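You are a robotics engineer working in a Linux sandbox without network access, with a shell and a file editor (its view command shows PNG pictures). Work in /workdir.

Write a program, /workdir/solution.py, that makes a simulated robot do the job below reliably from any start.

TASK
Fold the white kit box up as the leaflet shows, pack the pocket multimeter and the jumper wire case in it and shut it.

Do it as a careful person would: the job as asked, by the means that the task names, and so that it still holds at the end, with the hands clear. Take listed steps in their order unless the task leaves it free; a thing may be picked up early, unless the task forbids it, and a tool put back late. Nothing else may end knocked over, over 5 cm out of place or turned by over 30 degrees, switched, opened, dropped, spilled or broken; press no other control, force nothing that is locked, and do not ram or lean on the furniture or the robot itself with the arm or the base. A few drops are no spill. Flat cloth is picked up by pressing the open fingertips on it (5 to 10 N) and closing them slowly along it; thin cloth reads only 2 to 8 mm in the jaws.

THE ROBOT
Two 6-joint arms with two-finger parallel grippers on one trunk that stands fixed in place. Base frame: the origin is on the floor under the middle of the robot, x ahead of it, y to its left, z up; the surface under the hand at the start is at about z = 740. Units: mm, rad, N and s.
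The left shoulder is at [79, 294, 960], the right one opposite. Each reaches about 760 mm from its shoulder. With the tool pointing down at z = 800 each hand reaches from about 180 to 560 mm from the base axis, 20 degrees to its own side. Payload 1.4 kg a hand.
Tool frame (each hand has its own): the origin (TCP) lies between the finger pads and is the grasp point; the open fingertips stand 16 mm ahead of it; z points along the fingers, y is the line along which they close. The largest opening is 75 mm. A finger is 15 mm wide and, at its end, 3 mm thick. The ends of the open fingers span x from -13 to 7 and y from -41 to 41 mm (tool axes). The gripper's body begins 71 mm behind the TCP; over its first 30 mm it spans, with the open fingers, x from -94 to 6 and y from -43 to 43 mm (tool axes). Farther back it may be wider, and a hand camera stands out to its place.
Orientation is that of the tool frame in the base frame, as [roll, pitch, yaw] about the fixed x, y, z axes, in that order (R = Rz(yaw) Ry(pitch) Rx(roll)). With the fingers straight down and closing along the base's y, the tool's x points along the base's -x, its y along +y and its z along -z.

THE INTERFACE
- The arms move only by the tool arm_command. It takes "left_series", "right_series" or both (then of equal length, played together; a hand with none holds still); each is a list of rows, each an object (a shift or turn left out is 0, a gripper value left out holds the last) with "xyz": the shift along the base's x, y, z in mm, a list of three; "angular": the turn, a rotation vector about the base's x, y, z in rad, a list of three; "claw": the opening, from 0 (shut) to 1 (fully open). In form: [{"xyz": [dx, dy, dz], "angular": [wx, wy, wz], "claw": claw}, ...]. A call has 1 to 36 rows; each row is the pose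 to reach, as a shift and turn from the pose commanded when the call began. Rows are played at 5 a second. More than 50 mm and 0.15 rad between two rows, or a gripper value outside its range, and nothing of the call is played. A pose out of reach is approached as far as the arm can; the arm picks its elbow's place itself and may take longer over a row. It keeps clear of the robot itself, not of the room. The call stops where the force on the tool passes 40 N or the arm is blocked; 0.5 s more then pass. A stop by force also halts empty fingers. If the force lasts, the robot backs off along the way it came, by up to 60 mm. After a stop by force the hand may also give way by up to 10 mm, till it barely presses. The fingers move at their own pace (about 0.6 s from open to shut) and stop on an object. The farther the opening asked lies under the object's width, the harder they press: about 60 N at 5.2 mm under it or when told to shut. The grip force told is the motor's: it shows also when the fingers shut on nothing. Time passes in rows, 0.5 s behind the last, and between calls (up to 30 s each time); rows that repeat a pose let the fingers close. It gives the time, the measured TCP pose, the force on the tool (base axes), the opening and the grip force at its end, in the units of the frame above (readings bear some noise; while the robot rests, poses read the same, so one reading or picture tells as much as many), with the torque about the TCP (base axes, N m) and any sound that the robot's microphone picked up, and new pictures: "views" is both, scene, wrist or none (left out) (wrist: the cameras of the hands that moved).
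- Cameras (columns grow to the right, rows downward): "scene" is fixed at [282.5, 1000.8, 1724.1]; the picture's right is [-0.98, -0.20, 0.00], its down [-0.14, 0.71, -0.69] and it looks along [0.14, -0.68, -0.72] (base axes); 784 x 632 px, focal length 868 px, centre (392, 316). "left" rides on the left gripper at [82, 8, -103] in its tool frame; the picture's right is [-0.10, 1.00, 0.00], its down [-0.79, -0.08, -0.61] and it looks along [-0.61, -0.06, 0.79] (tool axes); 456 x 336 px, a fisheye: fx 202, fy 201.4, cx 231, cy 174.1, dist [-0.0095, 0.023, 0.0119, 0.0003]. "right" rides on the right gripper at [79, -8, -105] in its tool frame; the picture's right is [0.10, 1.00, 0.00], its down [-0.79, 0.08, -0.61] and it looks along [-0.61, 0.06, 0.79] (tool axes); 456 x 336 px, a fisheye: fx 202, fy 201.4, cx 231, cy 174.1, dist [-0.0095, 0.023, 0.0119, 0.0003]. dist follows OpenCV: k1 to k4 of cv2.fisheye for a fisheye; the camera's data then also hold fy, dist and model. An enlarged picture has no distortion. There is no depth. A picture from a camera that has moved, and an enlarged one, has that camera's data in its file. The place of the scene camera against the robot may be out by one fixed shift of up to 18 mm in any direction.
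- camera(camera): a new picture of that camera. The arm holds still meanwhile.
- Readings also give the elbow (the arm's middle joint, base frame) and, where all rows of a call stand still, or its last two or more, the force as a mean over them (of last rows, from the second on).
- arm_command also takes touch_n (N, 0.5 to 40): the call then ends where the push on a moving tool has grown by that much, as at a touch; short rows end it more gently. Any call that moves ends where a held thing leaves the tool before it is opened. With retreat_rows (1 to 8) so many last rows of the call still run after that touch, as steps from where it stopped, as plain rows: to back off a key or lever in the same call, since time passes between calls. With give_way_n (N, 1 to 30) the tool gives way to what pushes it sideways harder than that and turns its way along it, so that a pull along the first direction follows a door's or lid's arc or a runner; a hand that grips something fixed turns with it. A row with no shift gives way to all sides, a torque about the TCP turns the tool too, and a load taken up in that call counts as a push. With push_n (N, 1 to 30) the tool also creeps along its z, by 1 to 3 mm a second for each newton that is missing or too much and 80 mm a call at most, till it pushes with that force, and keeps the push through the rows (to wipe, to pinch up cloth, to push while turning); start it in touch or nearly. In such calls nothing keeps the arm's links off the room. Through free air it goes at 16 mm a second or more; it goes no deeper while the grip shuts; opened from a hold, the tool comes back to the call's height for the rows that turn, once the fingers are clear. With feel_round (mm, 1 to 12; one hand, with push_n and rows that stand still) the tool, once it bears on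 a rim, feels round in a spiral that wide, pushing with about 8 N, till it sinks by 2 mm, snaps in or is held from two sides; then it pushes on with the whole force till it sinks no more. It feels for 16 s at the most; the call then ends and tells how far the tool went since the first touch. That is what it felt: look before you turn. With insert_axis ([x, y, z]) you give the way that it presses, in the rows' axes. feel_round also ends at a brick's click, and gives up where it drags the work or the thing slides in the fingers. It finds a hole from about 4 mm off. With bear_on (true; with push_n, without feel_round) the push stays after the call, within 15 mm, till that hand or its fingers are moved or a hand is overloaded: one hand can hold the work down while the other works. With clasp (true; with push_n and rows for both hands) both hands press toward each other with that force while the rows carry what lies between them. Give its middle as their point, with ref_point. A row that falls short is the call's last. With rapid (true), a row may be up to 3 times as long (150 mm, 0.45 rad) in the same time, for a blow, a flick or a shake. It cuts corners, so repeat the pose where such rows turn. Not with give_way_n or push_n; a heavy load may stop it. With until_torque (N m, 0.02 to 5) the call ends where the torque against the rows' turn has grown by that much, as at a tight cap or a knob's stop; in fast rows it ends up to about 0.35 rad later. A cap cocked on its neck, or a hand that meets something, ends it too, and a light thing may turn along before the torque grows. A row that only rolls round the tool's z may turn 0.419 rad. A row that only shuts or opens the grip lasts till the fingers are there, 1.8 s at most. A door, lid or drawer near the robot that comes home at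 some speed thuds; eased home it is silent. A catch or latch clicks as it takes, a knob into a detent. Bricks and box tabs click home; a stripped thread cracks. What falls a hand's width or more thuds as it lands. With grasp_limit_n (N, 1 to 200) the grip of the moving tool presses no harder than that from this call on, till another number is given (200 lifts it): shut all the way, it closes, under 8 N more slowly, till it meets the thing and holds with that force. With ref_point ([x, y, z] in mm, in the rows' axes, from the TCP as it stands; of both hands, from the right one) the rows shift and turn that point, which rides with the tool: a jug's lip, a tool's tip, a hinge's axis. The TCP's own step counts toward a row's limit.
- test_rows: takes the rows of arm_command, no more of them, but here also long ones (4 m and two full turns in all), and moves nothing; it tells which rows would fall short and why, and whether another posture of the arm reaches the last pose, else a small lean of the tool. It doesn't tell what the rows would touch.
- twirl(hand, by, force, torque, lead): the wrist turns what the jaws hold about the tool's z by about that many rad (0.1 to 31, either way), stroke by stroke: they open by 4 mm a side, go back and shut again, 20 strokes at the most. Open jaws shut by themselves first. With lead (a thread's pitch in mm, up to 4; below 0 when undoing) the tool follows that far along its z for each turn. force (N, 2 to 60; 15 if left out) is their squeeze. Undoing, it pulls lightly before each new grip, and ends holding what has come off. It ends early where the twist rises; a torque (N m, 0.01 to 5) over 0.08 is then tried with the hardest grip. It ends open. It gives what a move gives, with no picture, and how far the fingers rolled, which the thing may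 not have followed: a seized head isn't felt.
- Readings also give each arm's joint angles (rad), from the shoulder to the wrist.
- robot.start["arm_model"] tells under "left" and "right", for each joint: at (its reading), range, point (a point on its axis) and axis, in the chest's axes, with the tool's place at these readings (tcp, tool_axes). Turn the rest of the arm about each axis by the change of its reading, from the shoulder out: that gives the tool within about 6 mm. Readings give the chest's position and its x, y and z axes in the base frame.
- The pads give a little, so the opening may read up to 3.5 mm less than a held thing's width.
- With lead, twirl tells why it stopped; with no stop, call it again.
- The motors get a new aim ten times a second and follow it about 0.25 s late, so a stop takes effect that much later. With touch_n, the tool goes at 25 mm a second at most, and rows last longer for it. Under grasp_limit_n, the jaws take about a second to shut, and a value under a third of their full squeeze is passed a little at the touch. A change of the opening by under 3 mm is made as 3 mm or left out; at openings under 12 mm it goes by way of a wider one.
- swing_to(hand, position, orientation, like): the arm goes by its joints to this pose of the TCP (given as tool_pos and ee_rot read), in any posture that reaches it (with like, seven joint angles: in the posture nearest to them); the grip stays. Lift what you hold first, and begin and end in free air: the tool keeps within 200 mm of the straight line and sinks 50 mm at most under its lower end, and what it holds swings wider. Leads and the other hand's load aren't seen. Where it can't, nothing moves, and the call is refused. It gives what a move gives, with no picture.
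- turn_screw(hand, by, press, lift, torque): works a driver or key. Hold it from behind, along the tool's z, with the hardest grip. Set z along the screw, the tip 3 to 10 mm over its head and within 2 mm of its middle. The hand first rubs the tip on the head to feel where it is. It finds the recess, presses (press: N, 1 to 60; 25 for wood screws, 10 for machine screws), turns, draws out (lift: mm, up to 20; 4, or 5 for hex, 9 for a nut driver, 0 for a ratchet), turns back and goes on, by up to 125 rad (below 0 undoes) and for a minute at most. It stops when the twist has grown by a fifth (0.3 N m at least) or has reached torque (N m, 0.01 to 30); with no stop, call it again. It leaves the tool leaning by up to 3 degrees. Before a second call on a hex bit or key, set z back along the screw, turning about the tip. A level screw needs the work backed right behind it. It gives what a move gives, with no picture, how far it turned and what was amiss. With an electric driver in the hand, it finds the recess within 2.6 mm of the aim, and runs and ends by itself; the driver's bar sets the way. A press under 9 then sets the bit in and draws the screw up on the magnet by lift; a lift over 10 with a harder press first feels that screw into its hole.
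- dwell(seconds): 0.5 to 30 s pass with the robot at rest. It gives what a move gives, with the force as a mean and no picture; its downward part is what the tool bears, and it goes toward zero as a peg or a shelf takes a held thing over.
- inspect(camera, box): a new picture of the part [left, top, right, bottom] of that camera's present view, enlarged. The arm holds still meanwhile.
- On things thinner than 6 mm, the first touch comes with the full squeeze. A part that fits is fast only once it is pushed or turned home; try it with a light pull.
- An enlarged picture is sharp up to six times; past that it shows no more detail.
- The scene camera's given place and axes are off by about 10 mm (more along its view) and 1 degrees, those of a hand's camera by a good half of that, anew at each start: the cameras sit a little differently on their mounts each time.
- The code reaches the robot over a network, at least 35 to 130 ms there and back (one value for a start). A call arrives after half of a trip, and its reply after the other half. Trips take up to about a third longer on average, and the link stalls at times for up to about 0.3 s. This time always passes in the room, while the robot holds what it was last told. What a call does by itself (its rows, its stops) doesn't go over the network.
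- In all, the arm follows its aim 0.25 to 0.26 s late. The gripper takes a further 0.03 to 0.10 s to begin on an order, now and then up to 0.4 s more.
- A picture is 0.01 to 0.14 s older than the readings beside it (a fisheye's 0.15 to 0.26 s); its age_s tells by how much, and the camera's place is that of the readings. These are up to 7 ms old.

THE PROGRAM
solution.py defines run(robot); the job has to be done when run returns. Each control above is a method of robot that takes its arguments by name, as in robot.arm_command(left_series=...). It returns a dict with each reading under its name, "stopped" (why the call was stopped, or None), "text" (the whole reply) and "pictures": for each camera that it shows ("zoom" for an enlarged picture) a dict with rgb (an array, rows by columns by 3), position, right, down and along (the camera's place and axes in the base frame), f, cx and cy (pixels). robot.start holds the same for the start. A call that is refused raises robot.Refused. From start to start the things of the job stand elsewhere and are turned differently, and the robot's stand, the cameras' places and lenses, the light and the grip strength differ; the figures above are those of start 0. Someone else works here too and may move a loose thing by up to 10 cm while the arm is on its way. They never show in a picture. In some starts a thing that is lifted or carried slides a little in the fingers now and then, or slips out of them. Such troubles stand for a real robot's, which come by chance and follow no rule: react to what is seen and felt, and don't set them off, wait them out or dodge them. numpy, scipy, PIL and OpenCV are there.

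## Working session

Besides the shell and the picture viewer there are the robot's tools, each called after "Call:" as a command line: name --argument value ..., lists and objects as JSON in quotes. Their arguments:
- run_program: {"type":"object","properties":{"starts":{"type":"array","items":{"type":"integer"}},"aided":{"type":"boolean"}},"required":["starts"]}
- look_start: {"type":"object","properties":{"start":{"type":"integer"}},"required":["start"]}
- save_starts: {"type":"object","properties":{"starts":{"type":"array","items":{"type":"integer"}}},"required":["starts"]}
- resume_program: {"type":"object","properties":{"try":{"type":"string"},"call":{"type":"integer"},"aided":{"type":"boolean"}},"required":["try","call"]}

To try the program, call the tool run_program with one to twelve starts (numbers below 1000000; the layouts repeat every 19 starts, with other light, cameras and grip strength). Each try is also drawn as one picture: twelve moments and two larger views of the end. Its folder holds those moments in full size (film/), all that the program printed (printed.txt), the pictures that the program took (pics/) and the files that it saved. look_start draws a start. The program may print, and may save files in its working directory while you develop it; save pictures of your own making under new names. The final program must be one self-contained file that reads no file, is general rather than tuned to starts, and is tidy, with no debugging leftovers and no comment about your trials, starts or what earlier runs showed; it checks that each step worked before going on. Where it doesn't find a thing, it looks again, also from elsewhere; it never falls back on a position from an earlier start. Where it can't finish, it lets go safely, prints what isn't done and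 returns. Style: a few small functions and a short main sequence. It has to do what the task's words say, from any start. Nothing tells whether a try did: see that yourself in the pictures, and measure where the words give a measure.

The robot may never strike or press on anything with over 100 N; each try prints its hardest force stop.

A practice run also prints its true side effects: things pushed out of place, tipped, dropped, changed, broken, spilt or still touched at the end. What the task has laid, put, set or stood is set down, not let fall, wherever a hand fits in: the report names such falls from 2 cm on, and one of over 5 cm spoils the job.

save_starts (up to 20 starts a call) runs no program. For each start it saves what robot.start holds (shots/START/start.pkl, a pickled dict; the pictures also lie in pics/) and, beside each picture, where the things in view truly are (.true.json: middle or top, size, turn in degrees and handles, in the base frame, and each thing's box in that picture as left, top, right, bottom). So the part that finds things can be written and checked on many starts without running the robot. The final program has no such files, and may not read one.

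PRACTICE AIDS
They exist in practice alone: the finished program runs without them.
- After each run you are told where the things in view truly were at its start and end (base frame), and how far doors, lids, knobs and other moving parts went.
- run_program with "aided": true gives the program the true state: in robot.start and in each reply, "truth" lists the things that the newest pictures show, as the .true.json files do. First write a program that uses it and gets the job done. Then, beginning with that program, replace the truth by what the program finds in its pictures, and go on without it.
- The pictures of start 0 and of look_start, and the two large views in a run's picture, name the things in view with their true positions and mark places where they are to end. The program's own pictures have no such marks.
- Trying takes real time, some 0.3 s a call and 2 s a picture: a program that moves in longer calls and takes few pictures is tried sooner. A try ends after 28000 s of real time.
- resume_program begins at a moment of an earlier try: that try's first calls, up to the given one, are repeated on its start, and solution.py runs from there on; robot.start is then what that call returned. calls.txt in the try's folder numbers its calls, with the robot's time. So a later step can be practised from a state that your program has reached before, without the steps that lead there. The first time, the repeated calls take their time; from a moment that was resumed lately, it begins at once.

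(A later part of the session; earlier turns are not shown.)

```bash
cd /workdir; cat src/b_motion.py
```

```text
# ---------------------------------------------------------------- moving

class Step(NamedTuple):
    """Where a hand is truly to be, how wide open, and with what force it is to push there."""
    pose: np.ndarray
    width: float
    force: np.ndarray = np.zeros(3)
    at: np.ndarray = TIP

    def moved(self, offset):
        return self._replace(pose=shift(*offset) @ self.pose)

    def lifted(self, height):
        return Step(shift(0, 0, height) @ self.pose, self.width, at=self.at)

    def back(self, distance):
        return Step(self.pose @ shift(0, 0, -distance), self.width)

    def toward(self, other, share):
        return Step(blend(self.pose, other.pose, share),
                    *(a + (b - a) * share for a, b in zip(self[1:], other[1:])))


def other(hand):
    return HANDS[hand == 'left']


def parked(hand):
    return Step(chain(hand, np.array([-0.6, 0.0, 1.55, 1.3, np.pi / 2, 0]))[0], WIDEST)


def stride(A, B, pace):
    """How many rows it takes from one pose to the next at so many mm a row."""
    angle = np.linalg.norm(rotvec(B[:3, :3] @ A[:3, :3].T))
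    return max(np.linalg.norm(B[:3, 3] - A[:3, 3]), 310 * angle) / pace


def apart(bulk, other_bulk):
    """The room between two arms, the lesser of that in their true and in their commanded postures."""
    pairs = zip(*(b[:, :, FINGERTIP_BALLS:].reshape(2, -1, 4) for b in (bulk, other_bulk)))
    return min((cdist(a[:, :3], b[:, :3]) - a[:, 3:] - b[:, 3]).min() for a, b in pairs) - 8


class Arm:
    def __init__(self, hand, reply):
        self.hand = hand
        self.errors = ARM_ERRORS
        self.mount = None  # the camera's frame in the tool's
        self.trim = np.zeros(6)  # what is added to the command against the joints' friction
        self.read(reply)
        self.command = self.reading
        self.step = Step(self.pose, WIDEST)

    def read(self, reply):
        turned = Rotation.from_euler('xyz', reply[self.hand + '_ee_rot']).as_matrix()
        self.reading = pose(turned, reply[self.hand + '_tool_pos'])
        self.width, self.joints = reply[self.hand + '_gripper_width'], reply[self.hand + '_joint angles']

    @property
    def pose(self):
        return true_pose(self.hand, self.reading, self.errors)

    def strain(self, step):
        """How far the soft joints give under the step's force, and what share that is of the most they may give."""
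        if not step.force.any():
            return np.zeros(6), 0
        T, axes, points = chain(self.hand, joints_for(self.hand, step.pose))
        levers = np.cross(axes, apply(T, step.at) - points)
        give = levers @ step.force / JOINT_STIFFNESS
        share = max(np.linalg.norm(give @ levers) / 142, np.linalg.norm(give @ axes) / 0.41, np.abs(give).max() / 0.26)
        return give / max(share, 1), share

    def aim(self, step):
        """The joint angles to command so that the arm truly rests at the step's pose under the step's force."""
        q = joints_for(self.hand, inverse(footing(self.hand, self.errors)) @ step.pose)
        return q - self.errors[:6] + self.strain(step)[0]

    def command_for(self, step):
        return chain(self.hand, self.aim(step) + self.trim)[0]

    def postures(self, steps):
        """The joint angles at the steps: as they truly will be, and as they are commanded."""
        return np.array([[joints_for(self.hand, step.pose) for step in steps], [self.aim(step) for step in steps]])

    def bulk(self, steps, postures=None, width=None):
        return np.array([[arm_balls(self.hand, q, width or step.width) for q, step in zip(angles, steps)]
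                         for angles in (self.postures(steps) if postures is None else postures)])


class Rig:
    """The robot's two arms and what they must keep clear of."""

    def __init__(self, robot):
        self.robot = robot
        self.arms = {hand: Arm(hand, robot.start) for hand in HANDS}
        self.belief = Belief()
        self.things = {}  # blocks, by name
        self.faces = {}  # the patterns on the items' tops
        self.astray = set()  # the items that have to be looked for
        self.table = None  # the corners of its top
        self.worker = 'left'  # the hand that last came to the box
        self.clicks = 0

    @property
    def box(self):
        return self.belief.box

    def note(self, reply):
        for arm in self.arms.values():
            arm.read(reply)
        self.clicks += ''.join(re.findall('heard.*', reply['text'])).count('click')
        debug_reply(self, reply)
        return reply

    def wait(self, seconds):
        self.note(self.robot.dwell(seconds=seconds))

    def play(self, hand, steps, pace=10, rest=0, squeeze=None):
        """Lead a hand through the steps at so many mm a row. Returns what a stop has left of them."""
        arm, rows = self.arms[hand], []
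        last, command = arm.step, arm.command
        for step in steps:
            count = int(max(stride(last.pose, step.pose, pace), stride(command, arm.command_for(step), pace))) + 1
            for i in range(count):
                between = last.toward(step, (i + 1) / count)
                aim = arm.command_for(between)
                parts = int(stride(command, aim, 45)) + 1
                rows += [(blend(command, aim, (k + 1) / parts), between) for k in range(parts)]
                command = aim
            last = step
        rows += rows[-1:] * rest
        options = {'grasp_limit_n': squeeze} if squeeze else {}
        for first in range(0, len(rows), 36):
            part = rows[first:first + 36]
            series = [{'xyz': (T[:3, 3] - arm.command[:3, 3]).tolist(),
                       'angular': rotvec(T[:3, :3] @ arm.command[:3, :3].T).tolist(),
                       'claw': float(np.clip(step.width / WIDEST, 0, 1))} for T, step in part]
            reply = self.note(self.robot.arm_command(**{hand + '_series': series}, **options))
            arm.command, arm.step = part[-1]
            if reply['stopped'] or 'out of reach' in reply['text']:
                debug_stop(self, hand, reply, part)
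                row = re.search(r'row (\d+)', reply['stopped'] or '')
                left = [step for _, step in rows[first + (min(int(row[1]), len(part)) - 1 if row else 0):]]
                self.anchor(hand)
                arm.step = Step(arm.pose, left[0].width)
                return left
        return []

    def anchor(self, hand):
        """After a stop the commanded pose is not known. Command the pose that is read."""
        arm = self.arms[hand]
        arm.command, arm.trim = arm.reading, np.zeros(6)
        with contextlib.suppress(self.robot.Refused):
            self.note(self.robot.swing_to(
                hand=hand, position=arm.reading[:3, 3].tolist(), like=list(arm.joints),
                orientation=Rotation.from_matrix(arm.reading[:3, :3]).as_euler('xyz').tolist()))

    def move(self, hand, steps, **options):
        """As play, but it takes the way up again after a jolt."""
        for _ in range(3):
            steps = self.play(hand, steps, **options)
            if not steps:
                return
        raise Failed(f'the {hand} hand is held up')

    def settle(self, hand, within=1.0):
        """Lead the command on till the hand has truly come to its step."""
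        arm = self.arms[hand]
        for _ in range(3):
            if stride(arm.pose, arm.step.pose, within) < 1:
                break
            arm.trim = np.clip(arm.trim + joints_for(hand, arm.step.pose) - joints_for(hand, arm.pose), -0.15, 0.15)
            self.move(hand, [arm.step], pace=20, rest=1)

    def grip(self, hand, width, squeeze=FIRM):
        self.move(hand, [self.arms[hand].step._replace(width=width)], rest=2, squeeze=squeeze)
        return self.arms[hand].width

    def clearance(self, hand, steps, box=None, moving=(), working=True, mate=None, but=(), also=()):
        """The least room, in mm, that the arm has at these steps from its joints' ends and from all around."""
        arm, rest = self.arms[hand], self.arms[other(hand)]
        postures = arm.postures(steps)
        angles = postures.reshape(-1, 6)
        room = {'joints': 150 * np.minimum(angles - JOINT_RANGE[:, 0], JOINT_RANGE[:, 1] - angles).min()}
        room['strain'] = np.interp(max(arm.strain(step)[1] for step in steps), (0.9, 1.1, 1.45, 2), (25, 6, 0, -30))
        if min(room.values()) > -10:
            both = arm.bulk(steps, postures)
            room['arm'] = apart(both, rest.bulk([rest.step]) if mate is None else mate)
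            wide = arm.bulk(steps, postures, WIDEST).reshape(-1, 4)
            room['stand'] = min(block.gaps(wide).min() - 20 for block in STAND)
            bulk = both[0, :, FINGERTIP_BALLS if working else 0:].reshape(-1, 4)
            for block in [TABLE_TOP, *(box or self.box).blocks(moving), *also]:
                room[block.name] = min(2 * block.gaps(bulk).min(), room.get(block.name, np.inf))
            for name, block in self.things.items():
                if name not in but:
                    room[name] = block.gaps(both[0].reshape(-1, 4)).min() - 8
        self.tightest = min(room, key=room.get)
        return room[self.tightest]

    def alone(self, hand, steps, **options):
        """The clearance with the other arm parked."""
        return self.clearance(hand, steps, mate=self.arms[other(hand)].bulk([parked(other(hand))]), **options)

    def let_go(self, hand):
        """If a hand is pressing on something, lift it off."""
        step = self.arms[hand].step
        if step.force.any():
            self.give_way(other(hand), [step.lifted(60)])
            self.move(hand, [step.lifted(0), step.lifted(60)], pace=20)

    def give_way(self, hand, steps):
        """Park a hand if it is idle and in the way of the other one's steps. Returns whether it was."""
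        in_way = self.idle(hand) and apart(self.arms[other(hand)].bulk(steps), self.arms[hand].bulk([self.arms[hand].step])) < 12
        if in_way:
            self.move(hand, self.way_to(hand, parked(hand))[0], pace=42)
        return in_way

    def way_to(self, hand, goal):
        """The lowest way through free air that has room enough, or else the one with the most, and that room."""
        start = self.arms[hand].step
        ends = min(self.clearance(hand, [start, goal], working=False), 16)
        home, best = joints_for(hand, parked(hand).pose), (None, -np.inf)
        for lift, homeward in sorted(itertools.product((0, 50, 100, 150), (0, 0.3, 0.6, 1)), key=lambda w: w[0] + 200 * w[1]):
            a, b = (joints_for(hand, step.moved(lift * Z).pose) for step in (start, goal))
            middle = (a + b) / 2 * (1 - homeward) + home * homeward
            arc = [*np.linspace(a, middle, 6, endpoint=False), *np.linspace(middle, b, 7)]
            way = [Step(chain(hand, q)[0], goal.width) for q in arc]
            way = [start.moved(lift / 2 * Z)] + way + [goal.moved(lift / 2 * Z), goal]
            best = max(best, (way, self.clearance(hand, way, working=False)), key=lambda pair: pair[1])
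            if best[1] > ends - 2:
                break
        return thinned([start] + best[0], 40), best[1]

    def travel(self, hand, goal):
        """Bring a hand to a step through free air."""
        self.let_go(hand)
        arm = self.arms[hand]
        arm.trim, arm.errors = np.zeros(6), self.belief.errors(hand)
        way, room = self.way_to(hand, goal)
        if self.give_way(other(hand), way):
            way, room = self.way_to(hand, goal)
        debug_travel(self, hand, way, room)
        self.move(hand, way, pace=42)

    def idle(self, hand):
        return not self.arms[hand].step.force.any()

    def park(self, hand):
        if stride(self.arms[hand].step.pose, parked(hand).pose, 10) > 1:
            self.travel(hand, parked(hand))


def thinned(steps, pace):
    """The steps after the first, without those that lie less than a row apart."""
    kept = steps[:1]
    for step, following in zip(steps[1:], steps[2:]):
        if stride(kept[-1].pose, following.pose, pace) > 1:
            kept.append(step)
    return kept[1:] + steps[-1:]


def best_of(what, options, room_of):
    """The option that leaves the most room, less what it costs. Options are pairs of cost and choice."""
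    best = (-np.inf, -np.inf, None)
    for cost, option in sorted(options, key=lambda pair: pair[0]):
        if 20 - cost <= best[0]:
            break
        room = room_of(option)
        merit = np.interp(room, (-100, -2, 0, 6, 20), (-2000, -1000, -30, 6, 20)) - cost
        if merit > best[0]:
            best = merit, room, option
    debug_plan(what, best[2], room_of)
    if best[1] < -2:
        raise NoRoom(f'no room to {what}')
    return best[2]
```

```bash
cd /workdir; cat src/d_folding.py
```

```text
# ---------------------------------------------------------------- folding

class Grasp(NamedTuple):
    """A way to come at a panel: with which hand, where along its crease, slanted how far and which way round."""
    hand: str
    along: float
    skew: float
    flip: int

    def step(self, crease, point, lean, width, finger=0, force=np.zeros(3)):
        """The fingers parallel to a panel folded by lean, with a fingertip (1 inner, -1 outer, 0 both) at the point."""
        out, slant = ray(lean), ray(self.skew)
        z = -out * slant[0] + Z * slant[1]
        x = self.flip * (out * slant[1] + Z * slant[0])
        axes = np.array([x, cross(z, x), z]).T
        corner = np.interp(x @ out, (-0.1, 0.1), (5, -8)) if abs(self.skew) < 45 else TIP[0]
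        tip = np.array([corner, finger * width / 2 * (axes[:, 1] @ ray(lean + 90)), TIP[2]])
        return Step(crease @ pose(axes, point + self.along * Z - axes @ tip), width, force, tip)

    def astride(self, crease, angle, radius, width, force=np.zeros(3)):
        return self.step(crease, radius * ray(angle), angle, width, force=force)


def grasps(hands, alongs, skews, cheap_skew=8):
    middle = np.mean(alongs)
    return [(skew / cheap_skew + abs(along - middle) / 30, Grasp(hand, along, sign * skew, -sign))
            for hand in hands for along in alongs for skew in skews for sign in (1, -1)]


def approach(rig, hand, steps, choice):
    """Go to the first of the steps, look at the box from there, and work the steps out anew."""
    rig.worker = hand
    rig.travel(hand, steps(choice)[0][0])
    look(rig, hand)
    return steps(choice)


def touching(axes, point, toward, width=0, force=0):
    """The step in which the shut fingertips, coming along `toward`, touch a face at the point and push on it."""
    corners = np.array([(x, y, 16) for x in (-8, 5) for y in (-3, 3)])
    reach = corners @ axes.T @ toward
    tip = corners[reach > reach.max() - 1].mean(0)
    return Step(pose(axes, point - axes @ tip), width, force * toward, tip)


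HOLDING_PLACES = {'left': [('base', 50), ('back wall', 108), ('lid', 165)],
                  'right': [*(('base', y) for y in (50, 25, 0, -25, -60)), ('front wall', -108), ('inner wall', -158)]}


def holds(rig, hand, force=18):
    """Ways for a hand to press the box down where it lies flat, leaning out of the other hand's way."""
    away = heading(rig.box.frame) + 90 * SIDE[hand]
    places = [(abs(x) / 30 + abs(y - 50) / 30, apply(rig.box.frames[panel], (x, y, CARD)))
              for panel, y in HOLDING_PLACES[hand] for x in (0, -45, 45)]
    return [(cost + (45 - tilt) / 5 + abs(swing) / 15 + abs(abs(roll) - 90) / 15,
             touching(pointing(away + swing, tilt, roll), place, -Z, force=force))
            for cost, place in places if place[2] < TABLE + CARD + 1.5 and on_top(rig.table, place) > 10
            for swing in (0, -30, 30) for tilt in (45, 35, 25) for roll in (90, -90, 55, -55, 125, -125)]


def room_while_held(rig, hands, moving, sweep):
    """A function that tells the room that a hand has for its steps, with the other one holding the box."""
    stands = {other(hand): [rig.arms[hand].bulk([step]) for _, step in holds(rig, hand)
                            if rig.alone(hand, [step], also=sweep) > 6] for hand in map(other, hands)}

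    def room(hand, steps):
        own, bulk, between = rig.alone(hand, steps, moving=[moving]), rig.arms[hand].bulk(steps), -9
        for stand in stands[hand] if own > -2 else ():
            between = max(between, apart(bulk, stand))
            if between > min(own, 20):
                break
        return own if own < -2 else min(own, between)

    return room


def hold(rig, hand, work, sweep=()):
    """A hand presses the box down where it leaves room for the other hand's steps and for what they sweep along."""
    arm, mate = rig.arms[hand], rig.arms[other(hand)].bulk(work)
    if not rig.idle(hand) and rig.clearance(hand, [arm.step], mate=mate, also=sweep) > 4:
        return
    step = best_of('hold the box', holds(rig, hand), lambda s: min(
        rig.clearance(hand, [s], mate=mate, also=sweep), rig.alone(hand, [s, s.lifted(60)])))
    rig.give_way(other(hand), [step.lifted(30), step])
    rig.travel(hand, step.lifted(60))
    rig.move(hand, [step.lifted(10)], pace=20, squeeze=FIRM)
    rig.move(hand, [step.lifted(-4)], pace=4)
    rig.move(hand, [step], pace=16)


class Edge(NamedTuple):
    """A panel's free edge: how far it lies from the crease, where along it and by which hands it may be taken."""
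    depth: float
    alongs: tuple
    hands: tuple
    moment: float = 130  # what it takes to fold the crease, in N mm
    rock: float = 26  # by how many degrees the hand rocks to lift the edge


EDGES = {'right side': Edge(47, (-40, 0, 40), HANDS), 'left side': Edge(47, (-40, 0, 40), HANDS),
         'wall top': Edge(50.5, (-15, 0, 15), ('right',), rock=34), 'lid flap': Edge(38.3, (-30, 0, 30), ('left',)),
         'right lid wing': Edge(38.2, (50, 65, 80), ('left',), 85), 'left lid wing': Edge(38.2, (-50, -65, -80), ('left',), 85)}
NIP = dict(lifts=(0.8, 1, 1), squeeze=10, force=20, more=0)


def nip(rig, name, gap=6):
    """Raise a flat panel's edge off the table: one finger pins the card inside the crease, the other lifts the edge.

    Each lift leaves the edge a little higher, so that the next one gets lower under it."""
    depth, alongs, hands, _, rock = EDGES[name]
    force, rock = NIP['force'], rock + NIP['more']
    width = min(depth + gap + 20, WIDEST - 2)
    pin, level = np.array([depth + gap - width, CARD / 2, 0]), 90 - np.degrees(CARD / width)

    def pressing(grasp, lean, opening, share=0):
        """The outer finger bears this share of the force."""
        step = grasp.step(rig.box.crease(name), pin, level + lean, opening, 1, -force * Z)
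        return step._replace(at=step.at * (1, 1 - 2 * share, 1))

    def steps(grasp):
        down = pressing(grasp, -1, width, 0.3)
        return [down.lifted(50), down.lifted(8), down.lifted(-5), down], [pressing(grasp, rock, depth + 5)]

    def lift(angle):
        rig.move(hand, [down._replace(width=min(arm.width + 3, width))], pace=12)
        for _ in range(4):
            before = arm.width
            rig.play(hand, [pressing(grasp, -1, width - gap, 0.3)._replace(width=0)], pace=14, rest=2, squeeze=NIP['squeeze'])
            if before - 1.5 < arm.width or arm.width < depth - 12:
                break
        peek(rig, ' closed', hand)
        for leans, pace, rest in (((2, 5), 5, 0), ((angle / 2, angle), 12, 8)):
            if arm.width > depth - 12:
                rig.play(hand, [pressing(grasp, lean, width - gap - lean / 2)._replace(width=0) for lean in leans], pace, rest)
        held = arm.width > depth - 12
        peek(rig, 'rocked', hand)
        rig.play(hand, [arm.step._replace(width=min(arm.width + 12, WIDEST))], rest=1)
        return held

    def room(grasp):
        outer_finger = apply(rig.box.crease(name), (depth + gap, 0, grasp.along))
        return min(rig.alone(grasp.hand, sum(steps(grasp), [])), 3 * on_top(rig.table, outer_finger) - 12)

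    grasp = best_of('raise the ' + name, grasps(hands, alongs, (0, 12, 24), 2), room)
    hand, arm = grasp.hand, rig.arms[grasp.hand]
    if len(hands) == 1:
        hold(rig, other(hand), sum(steps(grasp), []))
    else:
        rig.park(other(hand))
    (above, near, landing, down), _ = approach(rig, hand, steps, grasp)
    rig.move(hand, [above, near], pace=20, rest=1, squeeze=FIRM)
    rig.settle(hand)
    rig.move(hand, [landing], pace=4)
    angle = 22 if all(lift(rock * share) for share in NIP['lifts']) else 8
    rig.move(hand, [arm.step.lifted(0), arm.step.lifted(45)], pace=20)
    rig.belief.expect({name: angle / 4, 'inner wall': angle * 0.7} if name == 'wall top' else {name: angle})


def pinching(grasp, crease, depth, now, lean=84):
    """Steps that take a raised edge between the jaws: the outer pad carries it up while they close."""
    bite = min(depth * ray(now)[1] - 2, 15)
    ready = grasp.step(crease, depth * ray(now) - bite * ray(lean) + 9 * X, lean, 56, -1)
    closing, inward = [], -crease[:3, 0]
    for width in (32, 20, 11, 3):
        angle = max(now, lean - np.degrees(np.arctan2(width - 3, bite)))
        step = grasp.step(crease, depth * ray(angle) - bite * ray(lean) - ray(lean + 90), lean, width, -1)
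        closing.append(step._replace(width=0, force=(2 * inward - 2 * Z) * (width > 11)))
    return [ready.back(55), ready.back(8), ready, ready.moved(11 * inward)._replace(force=2 * inward)], closing, depth - bite


def grip_card(rig, hand):
    if not 1 < rig.grip(hand, 0) < 9:
        raise Failed('the jaws missed the card')


def release(rig, hand, leaving):
    rig.move(hand, leaving[:1], rest=2)
    rig.move(hand, leaving[1:], pace=20)


def pinch(rig, hand, opened, closing):
    rig.move(hand, opened[:2], pace=20)
    rig.move(hand, opened[2:3], pace=4)
    rig.settle(hand, 1.5)
    rig.move(hand, opened[3:], pace=6)
    rig.move(hand, closing[:1], pace=50, rest=7, squeeze=14)
    rig.move(hand, closing[1:], pace=4)
    rig.arms[hand].trim *= 0
    grip_card(rig, hand)
    peek(rig, ' pinched', hand)


def swinging(grasp, crease, start, end, radius, moment=0):
    return [grasp.astride(crease, angle, radius, 0, moment / radius * crease[:3, :3] @ ray(angle + 90))
            for angle in np.linspace(start, end, 2 + int(abs(end - start) / 10))]


def bend(rig, name, peak, force):
    """Take a raised panel between the jaws and crease it far enough over that it springs back to about upright."""
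    depth, alongs, hands, moment, _ = EDGES[name]
    radius, sweep = depth - 12, rig.box.sweep(name, (60, 90, 120, 150))
    room = room_while_held(rig, hands, name, sweep)

    def steps(grasp):
        crease = rig.box.crease(name)

        def pressing(angle, lean, width, push):
            total = moment / radius * ray(angle + 90) * (angle > 120) - push * ray(90 - 0.3 * force)
            return grasp.step(crease, radius * ray(angle) + CARD / 2 * ray(angle - 90), lean, width, -1, crease[:3, :3] @ total)

        opened, closing, bitten = pinching(grasp, crease, depth, rig.box.angles[name])
        down = [pressing(125, 123, 15, 0), pressing(141, 112, 15, force / 4), pressing((141 + peak) / 2, 101, 22, force * 0.6),
                pressing(peak, 92, 22, force)]
        back = [pressing(140, 92, 26, 0), pressing(115, 92, 30, 0), pressing(0.53 * peak, 92, 34, 0)]
        return opened, closing, swinging(grasp, crease, 85, 124, bitten, moment), down, back + [back[-1].back(50)]

    grasp = best_of('bend the ' + name, grasps(hands, alongs, (0, 15, 25, 35)),
                    lambda g: room(g.hand, sum(steps(g), [])[::2]))
    hand = grasp.hand
    hold(rig, other(hand), sum(steps(grasp), [])[::2], sweep)
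    opened, closing, over, down, back = approach(rig, hand, steps, grasp)
    rig.belief.expect({name: 45})
    pinch(rig, hand, opened, closing)
    rig.move(hand, over, pace=20)
    rig.move(hand, down[:1], pace=50, rest=1)
    peek(rig, 'in', hand)
    rig.move(hand, down[1:], pace=10)
    rig.wait(7)
    peek(rig, 'peak', hand)
    rig.arms[hand].trim *= 0
    rig.move(hand, back, pace=14)
    rig.belief.expect({name: 0.59 * peak, **{ear: -15 for ear, panel in PANELS.items() if panel.parent == name}})


def bend_flap(rig, name, peak=129):
    """Crease the flap so that it rests short of square, to spring against the front wall and hold the lid shut."""
    depth, alongs, (hand,), *_ = EDGES[name]

    def steps(grasp):
        crease = rig.box.crease(name)
        opened, closing, radius = pinching(grasp, crease, depth, rig.box.angles[name])
        back = swinging(grasp, crease, peak, 0.62 * peak, radius)
        loose = back[-1]._replace(width=30)
        return opened, closing, swinging(grasp, crease, 85, peak, radius), back, [loose, loose.back(50)]

    grasp = best_of('bend the flap', grasps([hand], alongs, (0, 15, 25)),
                    lambda g: rig.alone(hand, sum(steps(g), [])[::2], moving=[name]))
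    hold(rig, other(hand), sum(steps(grasp)[:3], []), rig.box.sweep(name, (90, peak)))
    opened, closing, over, back, leaving = approach(rig, hand, steps, grasp)
    rig.belief.expect({name: 45})
    pinch(rig, hand, opened, closing)
    rig.move(hand, over, pace=20)
    rig.settle(hand, 3)
    rig.wait(7)
    peek(rig, 'peak', hand)
    rig.arms[hand].trim *= 0
    rig.move(hand, back, pace=20)
    release(rig, hand, leaving)
    rig.belief.expect({name: 0.59 * peak})


def fold_ear(rig, name, radius=39):
    """Take an ear between the jaws from above, and roll it round its upright crease.

    It is lifted a little meanwhile, so that its tip passes over the slot in the base."""
    hand, side = 'right' if 'front' in name else 'left', PANELS[name].parent
    up, sweep = np.sign(rig.box.crease(name)[2, 2]), rig.box.sweep(name, (90, 120, 150))
    room = room_while_held(rig, [hand], side, sweep)

    def steps(choice):
        grasp, ahead, peak = choice
        crease, now = rig.box.crease(name), rig.box.angles[name]
        opened = grasp.step(crease, radius * ray(now), now + ahead, 44)
        lean = ray(max(rig.box.angles[side] - 82, 0))[1]
        over, back = ([step.moved(lean * max((step.pose[:3, 3] - crease[:3, 3]) @ crease[:3, 1], 0) * Z)
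                       for step in swinging(grasp, crease, *ends, radius)] for ends in ((now + ahead, peak), (peak, 0.58 * peak)))
        loose = back[-1]._replace(width=24)
        return [opened.back(35), opened], over, back, [loose, loose.back(35)]

    options = [(abs(slant) / 5 + ahead / 4 + (peak < 150) * 20 + (150 - peak) / 4,
                (Grasp(hand, 27 * up, -up * (90 + slant), flip), ahead, peak))
               for slant in (0, -8, 8, -15, 15, -22) for flip in (1, -1) for ahead in (0, 20, 40, 55) for peak in (150, 135, 120, 90)
               if peak > min(1.7 * rig.box.angles[name] + 10, 149)]
    choice = best_of('fold the ' + name, options, lambda c: room(hand, sum(steps(c), [])[::2]))
    hold(rig, other(hand), sum(steps(choice), [])[::2], sweep)
    coming, over, back, leaving = approach(rig, hand, steps, choice)
    rig.move(hand, coming, pace=15)
    rig.move(hand, over[:1], pace=5, squeeze=FIRM)
    grip_card(rig, hand)
    rig.move(hand, over[1:], pace=25)
    rig.wait(6)
    peek(rig, 'peak', hand)
    jammed = rig.arms[hand].width > 7
    rig.move(hand, back, pace=25)
    release(rig, hand, leaving)
    rig.belief.expect({name: 0.585 * (94 if jammed else choice[2])}, 3)


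def rolled(wall, top):
    """The front wall at one angle, and another shared by the two creases at that wall's top."""
    return {'front wall': wall, 'wall top': top / 2, 'inner wall': top / 2}


def front_edge_height(box):
    return apply(box.frames['inner wall'], (0, -179, 0))[2] - TABLE


def raise_front(rig, name):
    """Take the inner wall by its edge and draw the front wall up against the ears."""
    def steps(grasp):
        box, crease = rig.box, rig.box.crease('wall top')
        edge = apply(inverse(crease) @ box.frames['inner wall'], (0, -179, CARD / 2))
        opened, closing, radius = pinching(grasp, crease, np.hypot(*edge[:2]), np.degrees(np.arctan2(edge[1], edge[0])))

        def at(wall, top, force):
            return grasp.astride(box.folded(rolled(wall, top)).crease('inner wall'), top / 2, radius - 3, 0, force)

        up = [at(wall, 82 - wall * 0.8, wall / 25 * box.frame[:3, :3] @ (0, ray(wall)[1], ray(wall)[0]))
              for wall in np.linspace(0, 88, 8)]
        loose = at(54, 14, 0 * Z)._replace(width=30)
        return opened, closing, up, [at(70, 14, 0 * Z), at(54, 14, 0 * Z)], [loose, loose.back(50)]

    grasp = best_of('raise the ' + name, grasps(['right'], (-15, 0, 15), (0, 15, 25)),
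                    lambda g: rig.alone('right', sum(steps(g), [])[::2], moving=[name]))
    hold(rig, 'left', sum(steps(grasp), [])[::2])
    opened, closing, up, back, leaving = approach(rig, 'right', steps, grasp)
    rig.belief.expect(rolled(5, 40))
    pinch(rig, 'right', opened, closing)
    rig.move('right', up, pace=12)
    rig.wait(6)
    peek(rig, 'peak', 'right')
    rig.move('right', back, pace=12)
    release(rig, 'right', leaving)
    rig.belief.expect(rolled(50, 24))


def roll_over(rig):
    """One finger rolls the inner wall over the ears, the other backs the front wall; then they squeeze both."""
    def steps(grasp):
        box, crease = rig.box, rig.box.crease('front wall')
        curl = np.clip((box.angles['wall top'] + box.angles['inner wall'] - 35) / 65, 0, 1)  # from an earlier roll

        def at(inward, height, width, lean=90, push=(0, 0)):
            return grasp.step(crease, np.array([-inward, height, 0]), lean, width, 1, -crease[:3, :3] @ (*push, 0))

        def behind(wall, off, lean):
            inner = inverse(crease) @ box.folded({'front wall': wall}).frames['inner wall']
            outward, height, _ = apply(inner, (0, -163.3, CARD / 2 - off))
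            return at(-outward, height, 56 - 8 * curl, lean - 30 * curl)

        near = behind(box.angles['front wall'], 24, 75)
        over = [behind(box.angles['front wall'], 10, 75), behind(70, 9, 85), behind(90, 6, 90)]
        over += [at(28, 63 - 12 * curl, 56 - 16 * curl, 90 - 28 * curl, (1, 4)),
                 at(30, 48 - 4 * curl, 56 - 14 * curl, 90 - 18 * curl, (1, 6)), at(29, 36, 48 - 8 * curl, push=(0, 7))]
        down = [at(24, 26, 28, push=(0, 7)), at(16, 12, 19, push=(0, 5)), at(8, 8, 11, push=(0, 2))]
        down = [step._replace(width=0) for step in down]
        return [near.back(60), near], over, down, [down[-1]._replace(force=-15 * Z)]

    def room(grasp):
        way, shut = sum(steps(grasp), []), rig.box.folded(rolled(90, 180))
        mate = rig.arms['right'].bulk(way[-1:])
        return min(rig.alone('right', way[:-2], moving=['front wall']),
                   max(rig.clearance('left', [step.lifted(4), step], shut, mate=mate) for _, step in props(rig)[::5]))

    grasp = best_of('roll the wall over', grasps(['right'], (-45, 0, 45), (0, 12, 24), 3), room)
    hold(rig, 'left', sum(steps(grasp), []))
    coming, over, squeezing, holding = approach(rig, 'right', steps, grasp)
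    rig.belief.expect(rolled(55, 100), 15)
    rig.move('right', coming, pace=20)
    rig.move('right', over, pace=10)
    peek(rig, 'over', 'right')
    rig.move('right', squeezing[:1], pace=10, rest=3, squeeze=10)
    rig.move('right', squeezing[1:], pace=6, rest=6, squeeze=FIRM)
    rig.move('right', holding, pace=14)
    peek(rig, 'squeezed', 'right')
    if not 6 < rig.arms['right'].width < 16:
        raise Failed('the inner wall did not come down')
    rig.belief.expect({'front wall': 90, 'wall top': 60, 'inner wall': 120}, 4)


def props(rig, opening=14):
    """Ways for the left hand to stand one fingertip on the base, with the other against the inner wall."""
    options = []
    for swing, tilt, roll, x in itertools.product((0, -20, 20), (45, 55, 35), (90, -90), (0, -45, 45)):
        axes = pointing(heading(rig.box.frame) + 90 + swing, tilt, roll)
        corners = np.array([(a, b * (opening / 2 + 3), 16) for a in (-8, 5) for b in (-1, 1)])
        local = corners @ axes.T @ rig.box.frame[:3, :3]
        lowest = corners[np.argsort(local[:, 2])[:2]].mean(0)
        place = apply(rig.box.frame, (x, -73.3 - local[:, 1].min(), CARD - local[:, 2].min()))
        options.append((abs(swing) / 5 + abs(tilt - 45) / 3, Step(pose(axes, place), opening, -20 * Z, lowest)))
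    return options


def prop(rig):
    """The left hand takes the inner wall over from the right one, and holds the base down beside it."""
    inward = rig.box.frame[:3, 1]

    def steps(number):
        step = props(rig)[number][1]
        return ([step.lifted(25).moved(50 * inward), step.lifted(6).moved(12 * inward)],
                [step.lifted(4)._replace(force=-3 * inward), step._replace(force=-3 * inward - 3 * Z)],
                [step._replace(force=-3 * inward + step.force)])

    number = best_of('prop the inner wall', [(cost, k) for k, (cost, _) in enumerate(props(rig))],
                     lambda k: rig.clearance('left', sum(steps(k), [])[::2]))
    coming, against, pressing = approach(rig, 'left', steps, number)
    rig.move('left', coming, pace=15)
    rig.move('left', against, pace=4)
    rig.move('left', pressing, pace=16)
    peek(rig, 'propped', 'left')


def press_home(rig):
    """Press on the front wall's top, and spread the left fingers against the inner wall, till its tabs click."""
    def steps(choice):
        x, azimuth, tilt, roll = choice
        axes = pointing(heading(rig.box.frame) + azimuth, tilt, roll - azimuth)
        step = Step(pose(axes, apply(rig.box.frame, (x, -72.5, 53)) - axes @ TIP), 0, -28 * Z)
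        return [step.lifted(30), step.lifted(8)], [step]

    def spread(widths):
        for width in widths:
            if not rig.clicks:
                rig.move('left', [rig.arms['left'].step._replace(width=width)], rest=2)
                peek(rig, 'push', 'left')

    loose = rig.arms['right'].step.lifted(0)._replace(width=40)
    rig.move('right', [loose], rest=2, squeeze=FIRM)
    rig.move('right', [loose.lifted(75)], pace=20)
    options = [(tilt / 3 + abs(x) / 30 + abs(abs(roll) - 90) / 10, (x, azimuth, tilt, roll))
               for tilt, azimuth in ((0, 0), (15, -45), (15, -135), (25, 180), (25, 0))
               for roll in (90, -90, 55, -55, 125, -125) for x in (0, -45, 45)]
    choice = best_of('press the wall home', options, lambda c: rig.clearance('right', sum(steps(c), [])[::2]))
    coming, (middle,) = approach(rig, 'right', steps, choice)
    rig.move('right', coming, pace=10)
    for offset, force in ((0, 24), (3, 28), (-3, 28), (6, 28), (1, 32), (-6, 28)):
        step = middle.moved(offset * rig.box.frame[:3, 1])
        rig.move('right', [step.lifted(8)], pace=10)
        rig.settle('right', 1.5)
        rig.move('right', [step._replace(force=-3 * Z)], pace=4)
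        rig.move('right', [step._replace(force=-force * Z)], pace=12)
        peek(rig, 'press', 'right')
        spread((18, 22, 16, 26, 14))
        rig.move('right', [step.lifted(0), step.lifted(8)], pace=20)
        if rig.clicks:
            break
    rig.move('right', [step.lifted(60)], pace=20)
    rig.move('left', [rig.arms['left'].step._replace(width=14)], rest=2)
    rig.move('left', [rig.arms['left'].step.lifted(0), rig.arms['left'].step.back(60)], pace=20)


def lock_front(rig, name):
    rig.clicks = 0
    roll_over(rig)
    prop(rig)
    press_home(rig)
    rig.belief.expect({name: 89, 'wall top': 78, 'inner wall': 101} if rig.clicks else rolled(60, 105), 5)


def raise_lid(rig, name):
    """Take the lid by a wing and draw the back wall up against the ears."""
    def steps(choice):
        box, (wing, grasp) = rig.box, choice

        def at(wall, lid, force=0):
            raised = box.folded({name: wall, 'lid': lid})
            return grasp.astride(raised.crease(wing), box.angles[wing], 25, 0, force * raised.frames['lid'][:3, 2])

        up = [at(wall, wall / 12, wall / 90) for wall in np.linspace(box.angles[name], 64, 9)]
        opened, loose = up[0]._replace(width=40), at(38, 0)._replace(width=30)
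        return [opened.back(50), opened], up, [at(50, 0), at(38, 0)], [loose, loose.back(45)]

    options = [(abs(skew - 35) / 8, (wing, Grasp('left', side * along, side * skew, flip)))
               for wing, side in (('right lid wing', 1), ('left lid wing', -1))
               for along in (40, 60) for skew in (30, 38, 46) for flip in (1, -1)]
    choice = best_of('raise the lid', options, lambda c: rig.alone('left', sum(steps(c), [])[::2], moving=[name]))
    hold(rig, 'right', steps(choice)[1], rig.box.sweep(name, (45, 75)))
    coming, up, back, leaving = approach(rig, 'left', steps, choice)
    rig.move('left', coming, pace=12)
    grip_card(rig, 'left')
    rig.move('left', up, pace=20)
    rig.wait(6)
    peek(rig, 'peak', 'left')
    rig.move('left', back, pace=20)
    release(rig, 'left', leaving)
    rig.belief.expect({name: 24, 'lid': 0}, 5)
```

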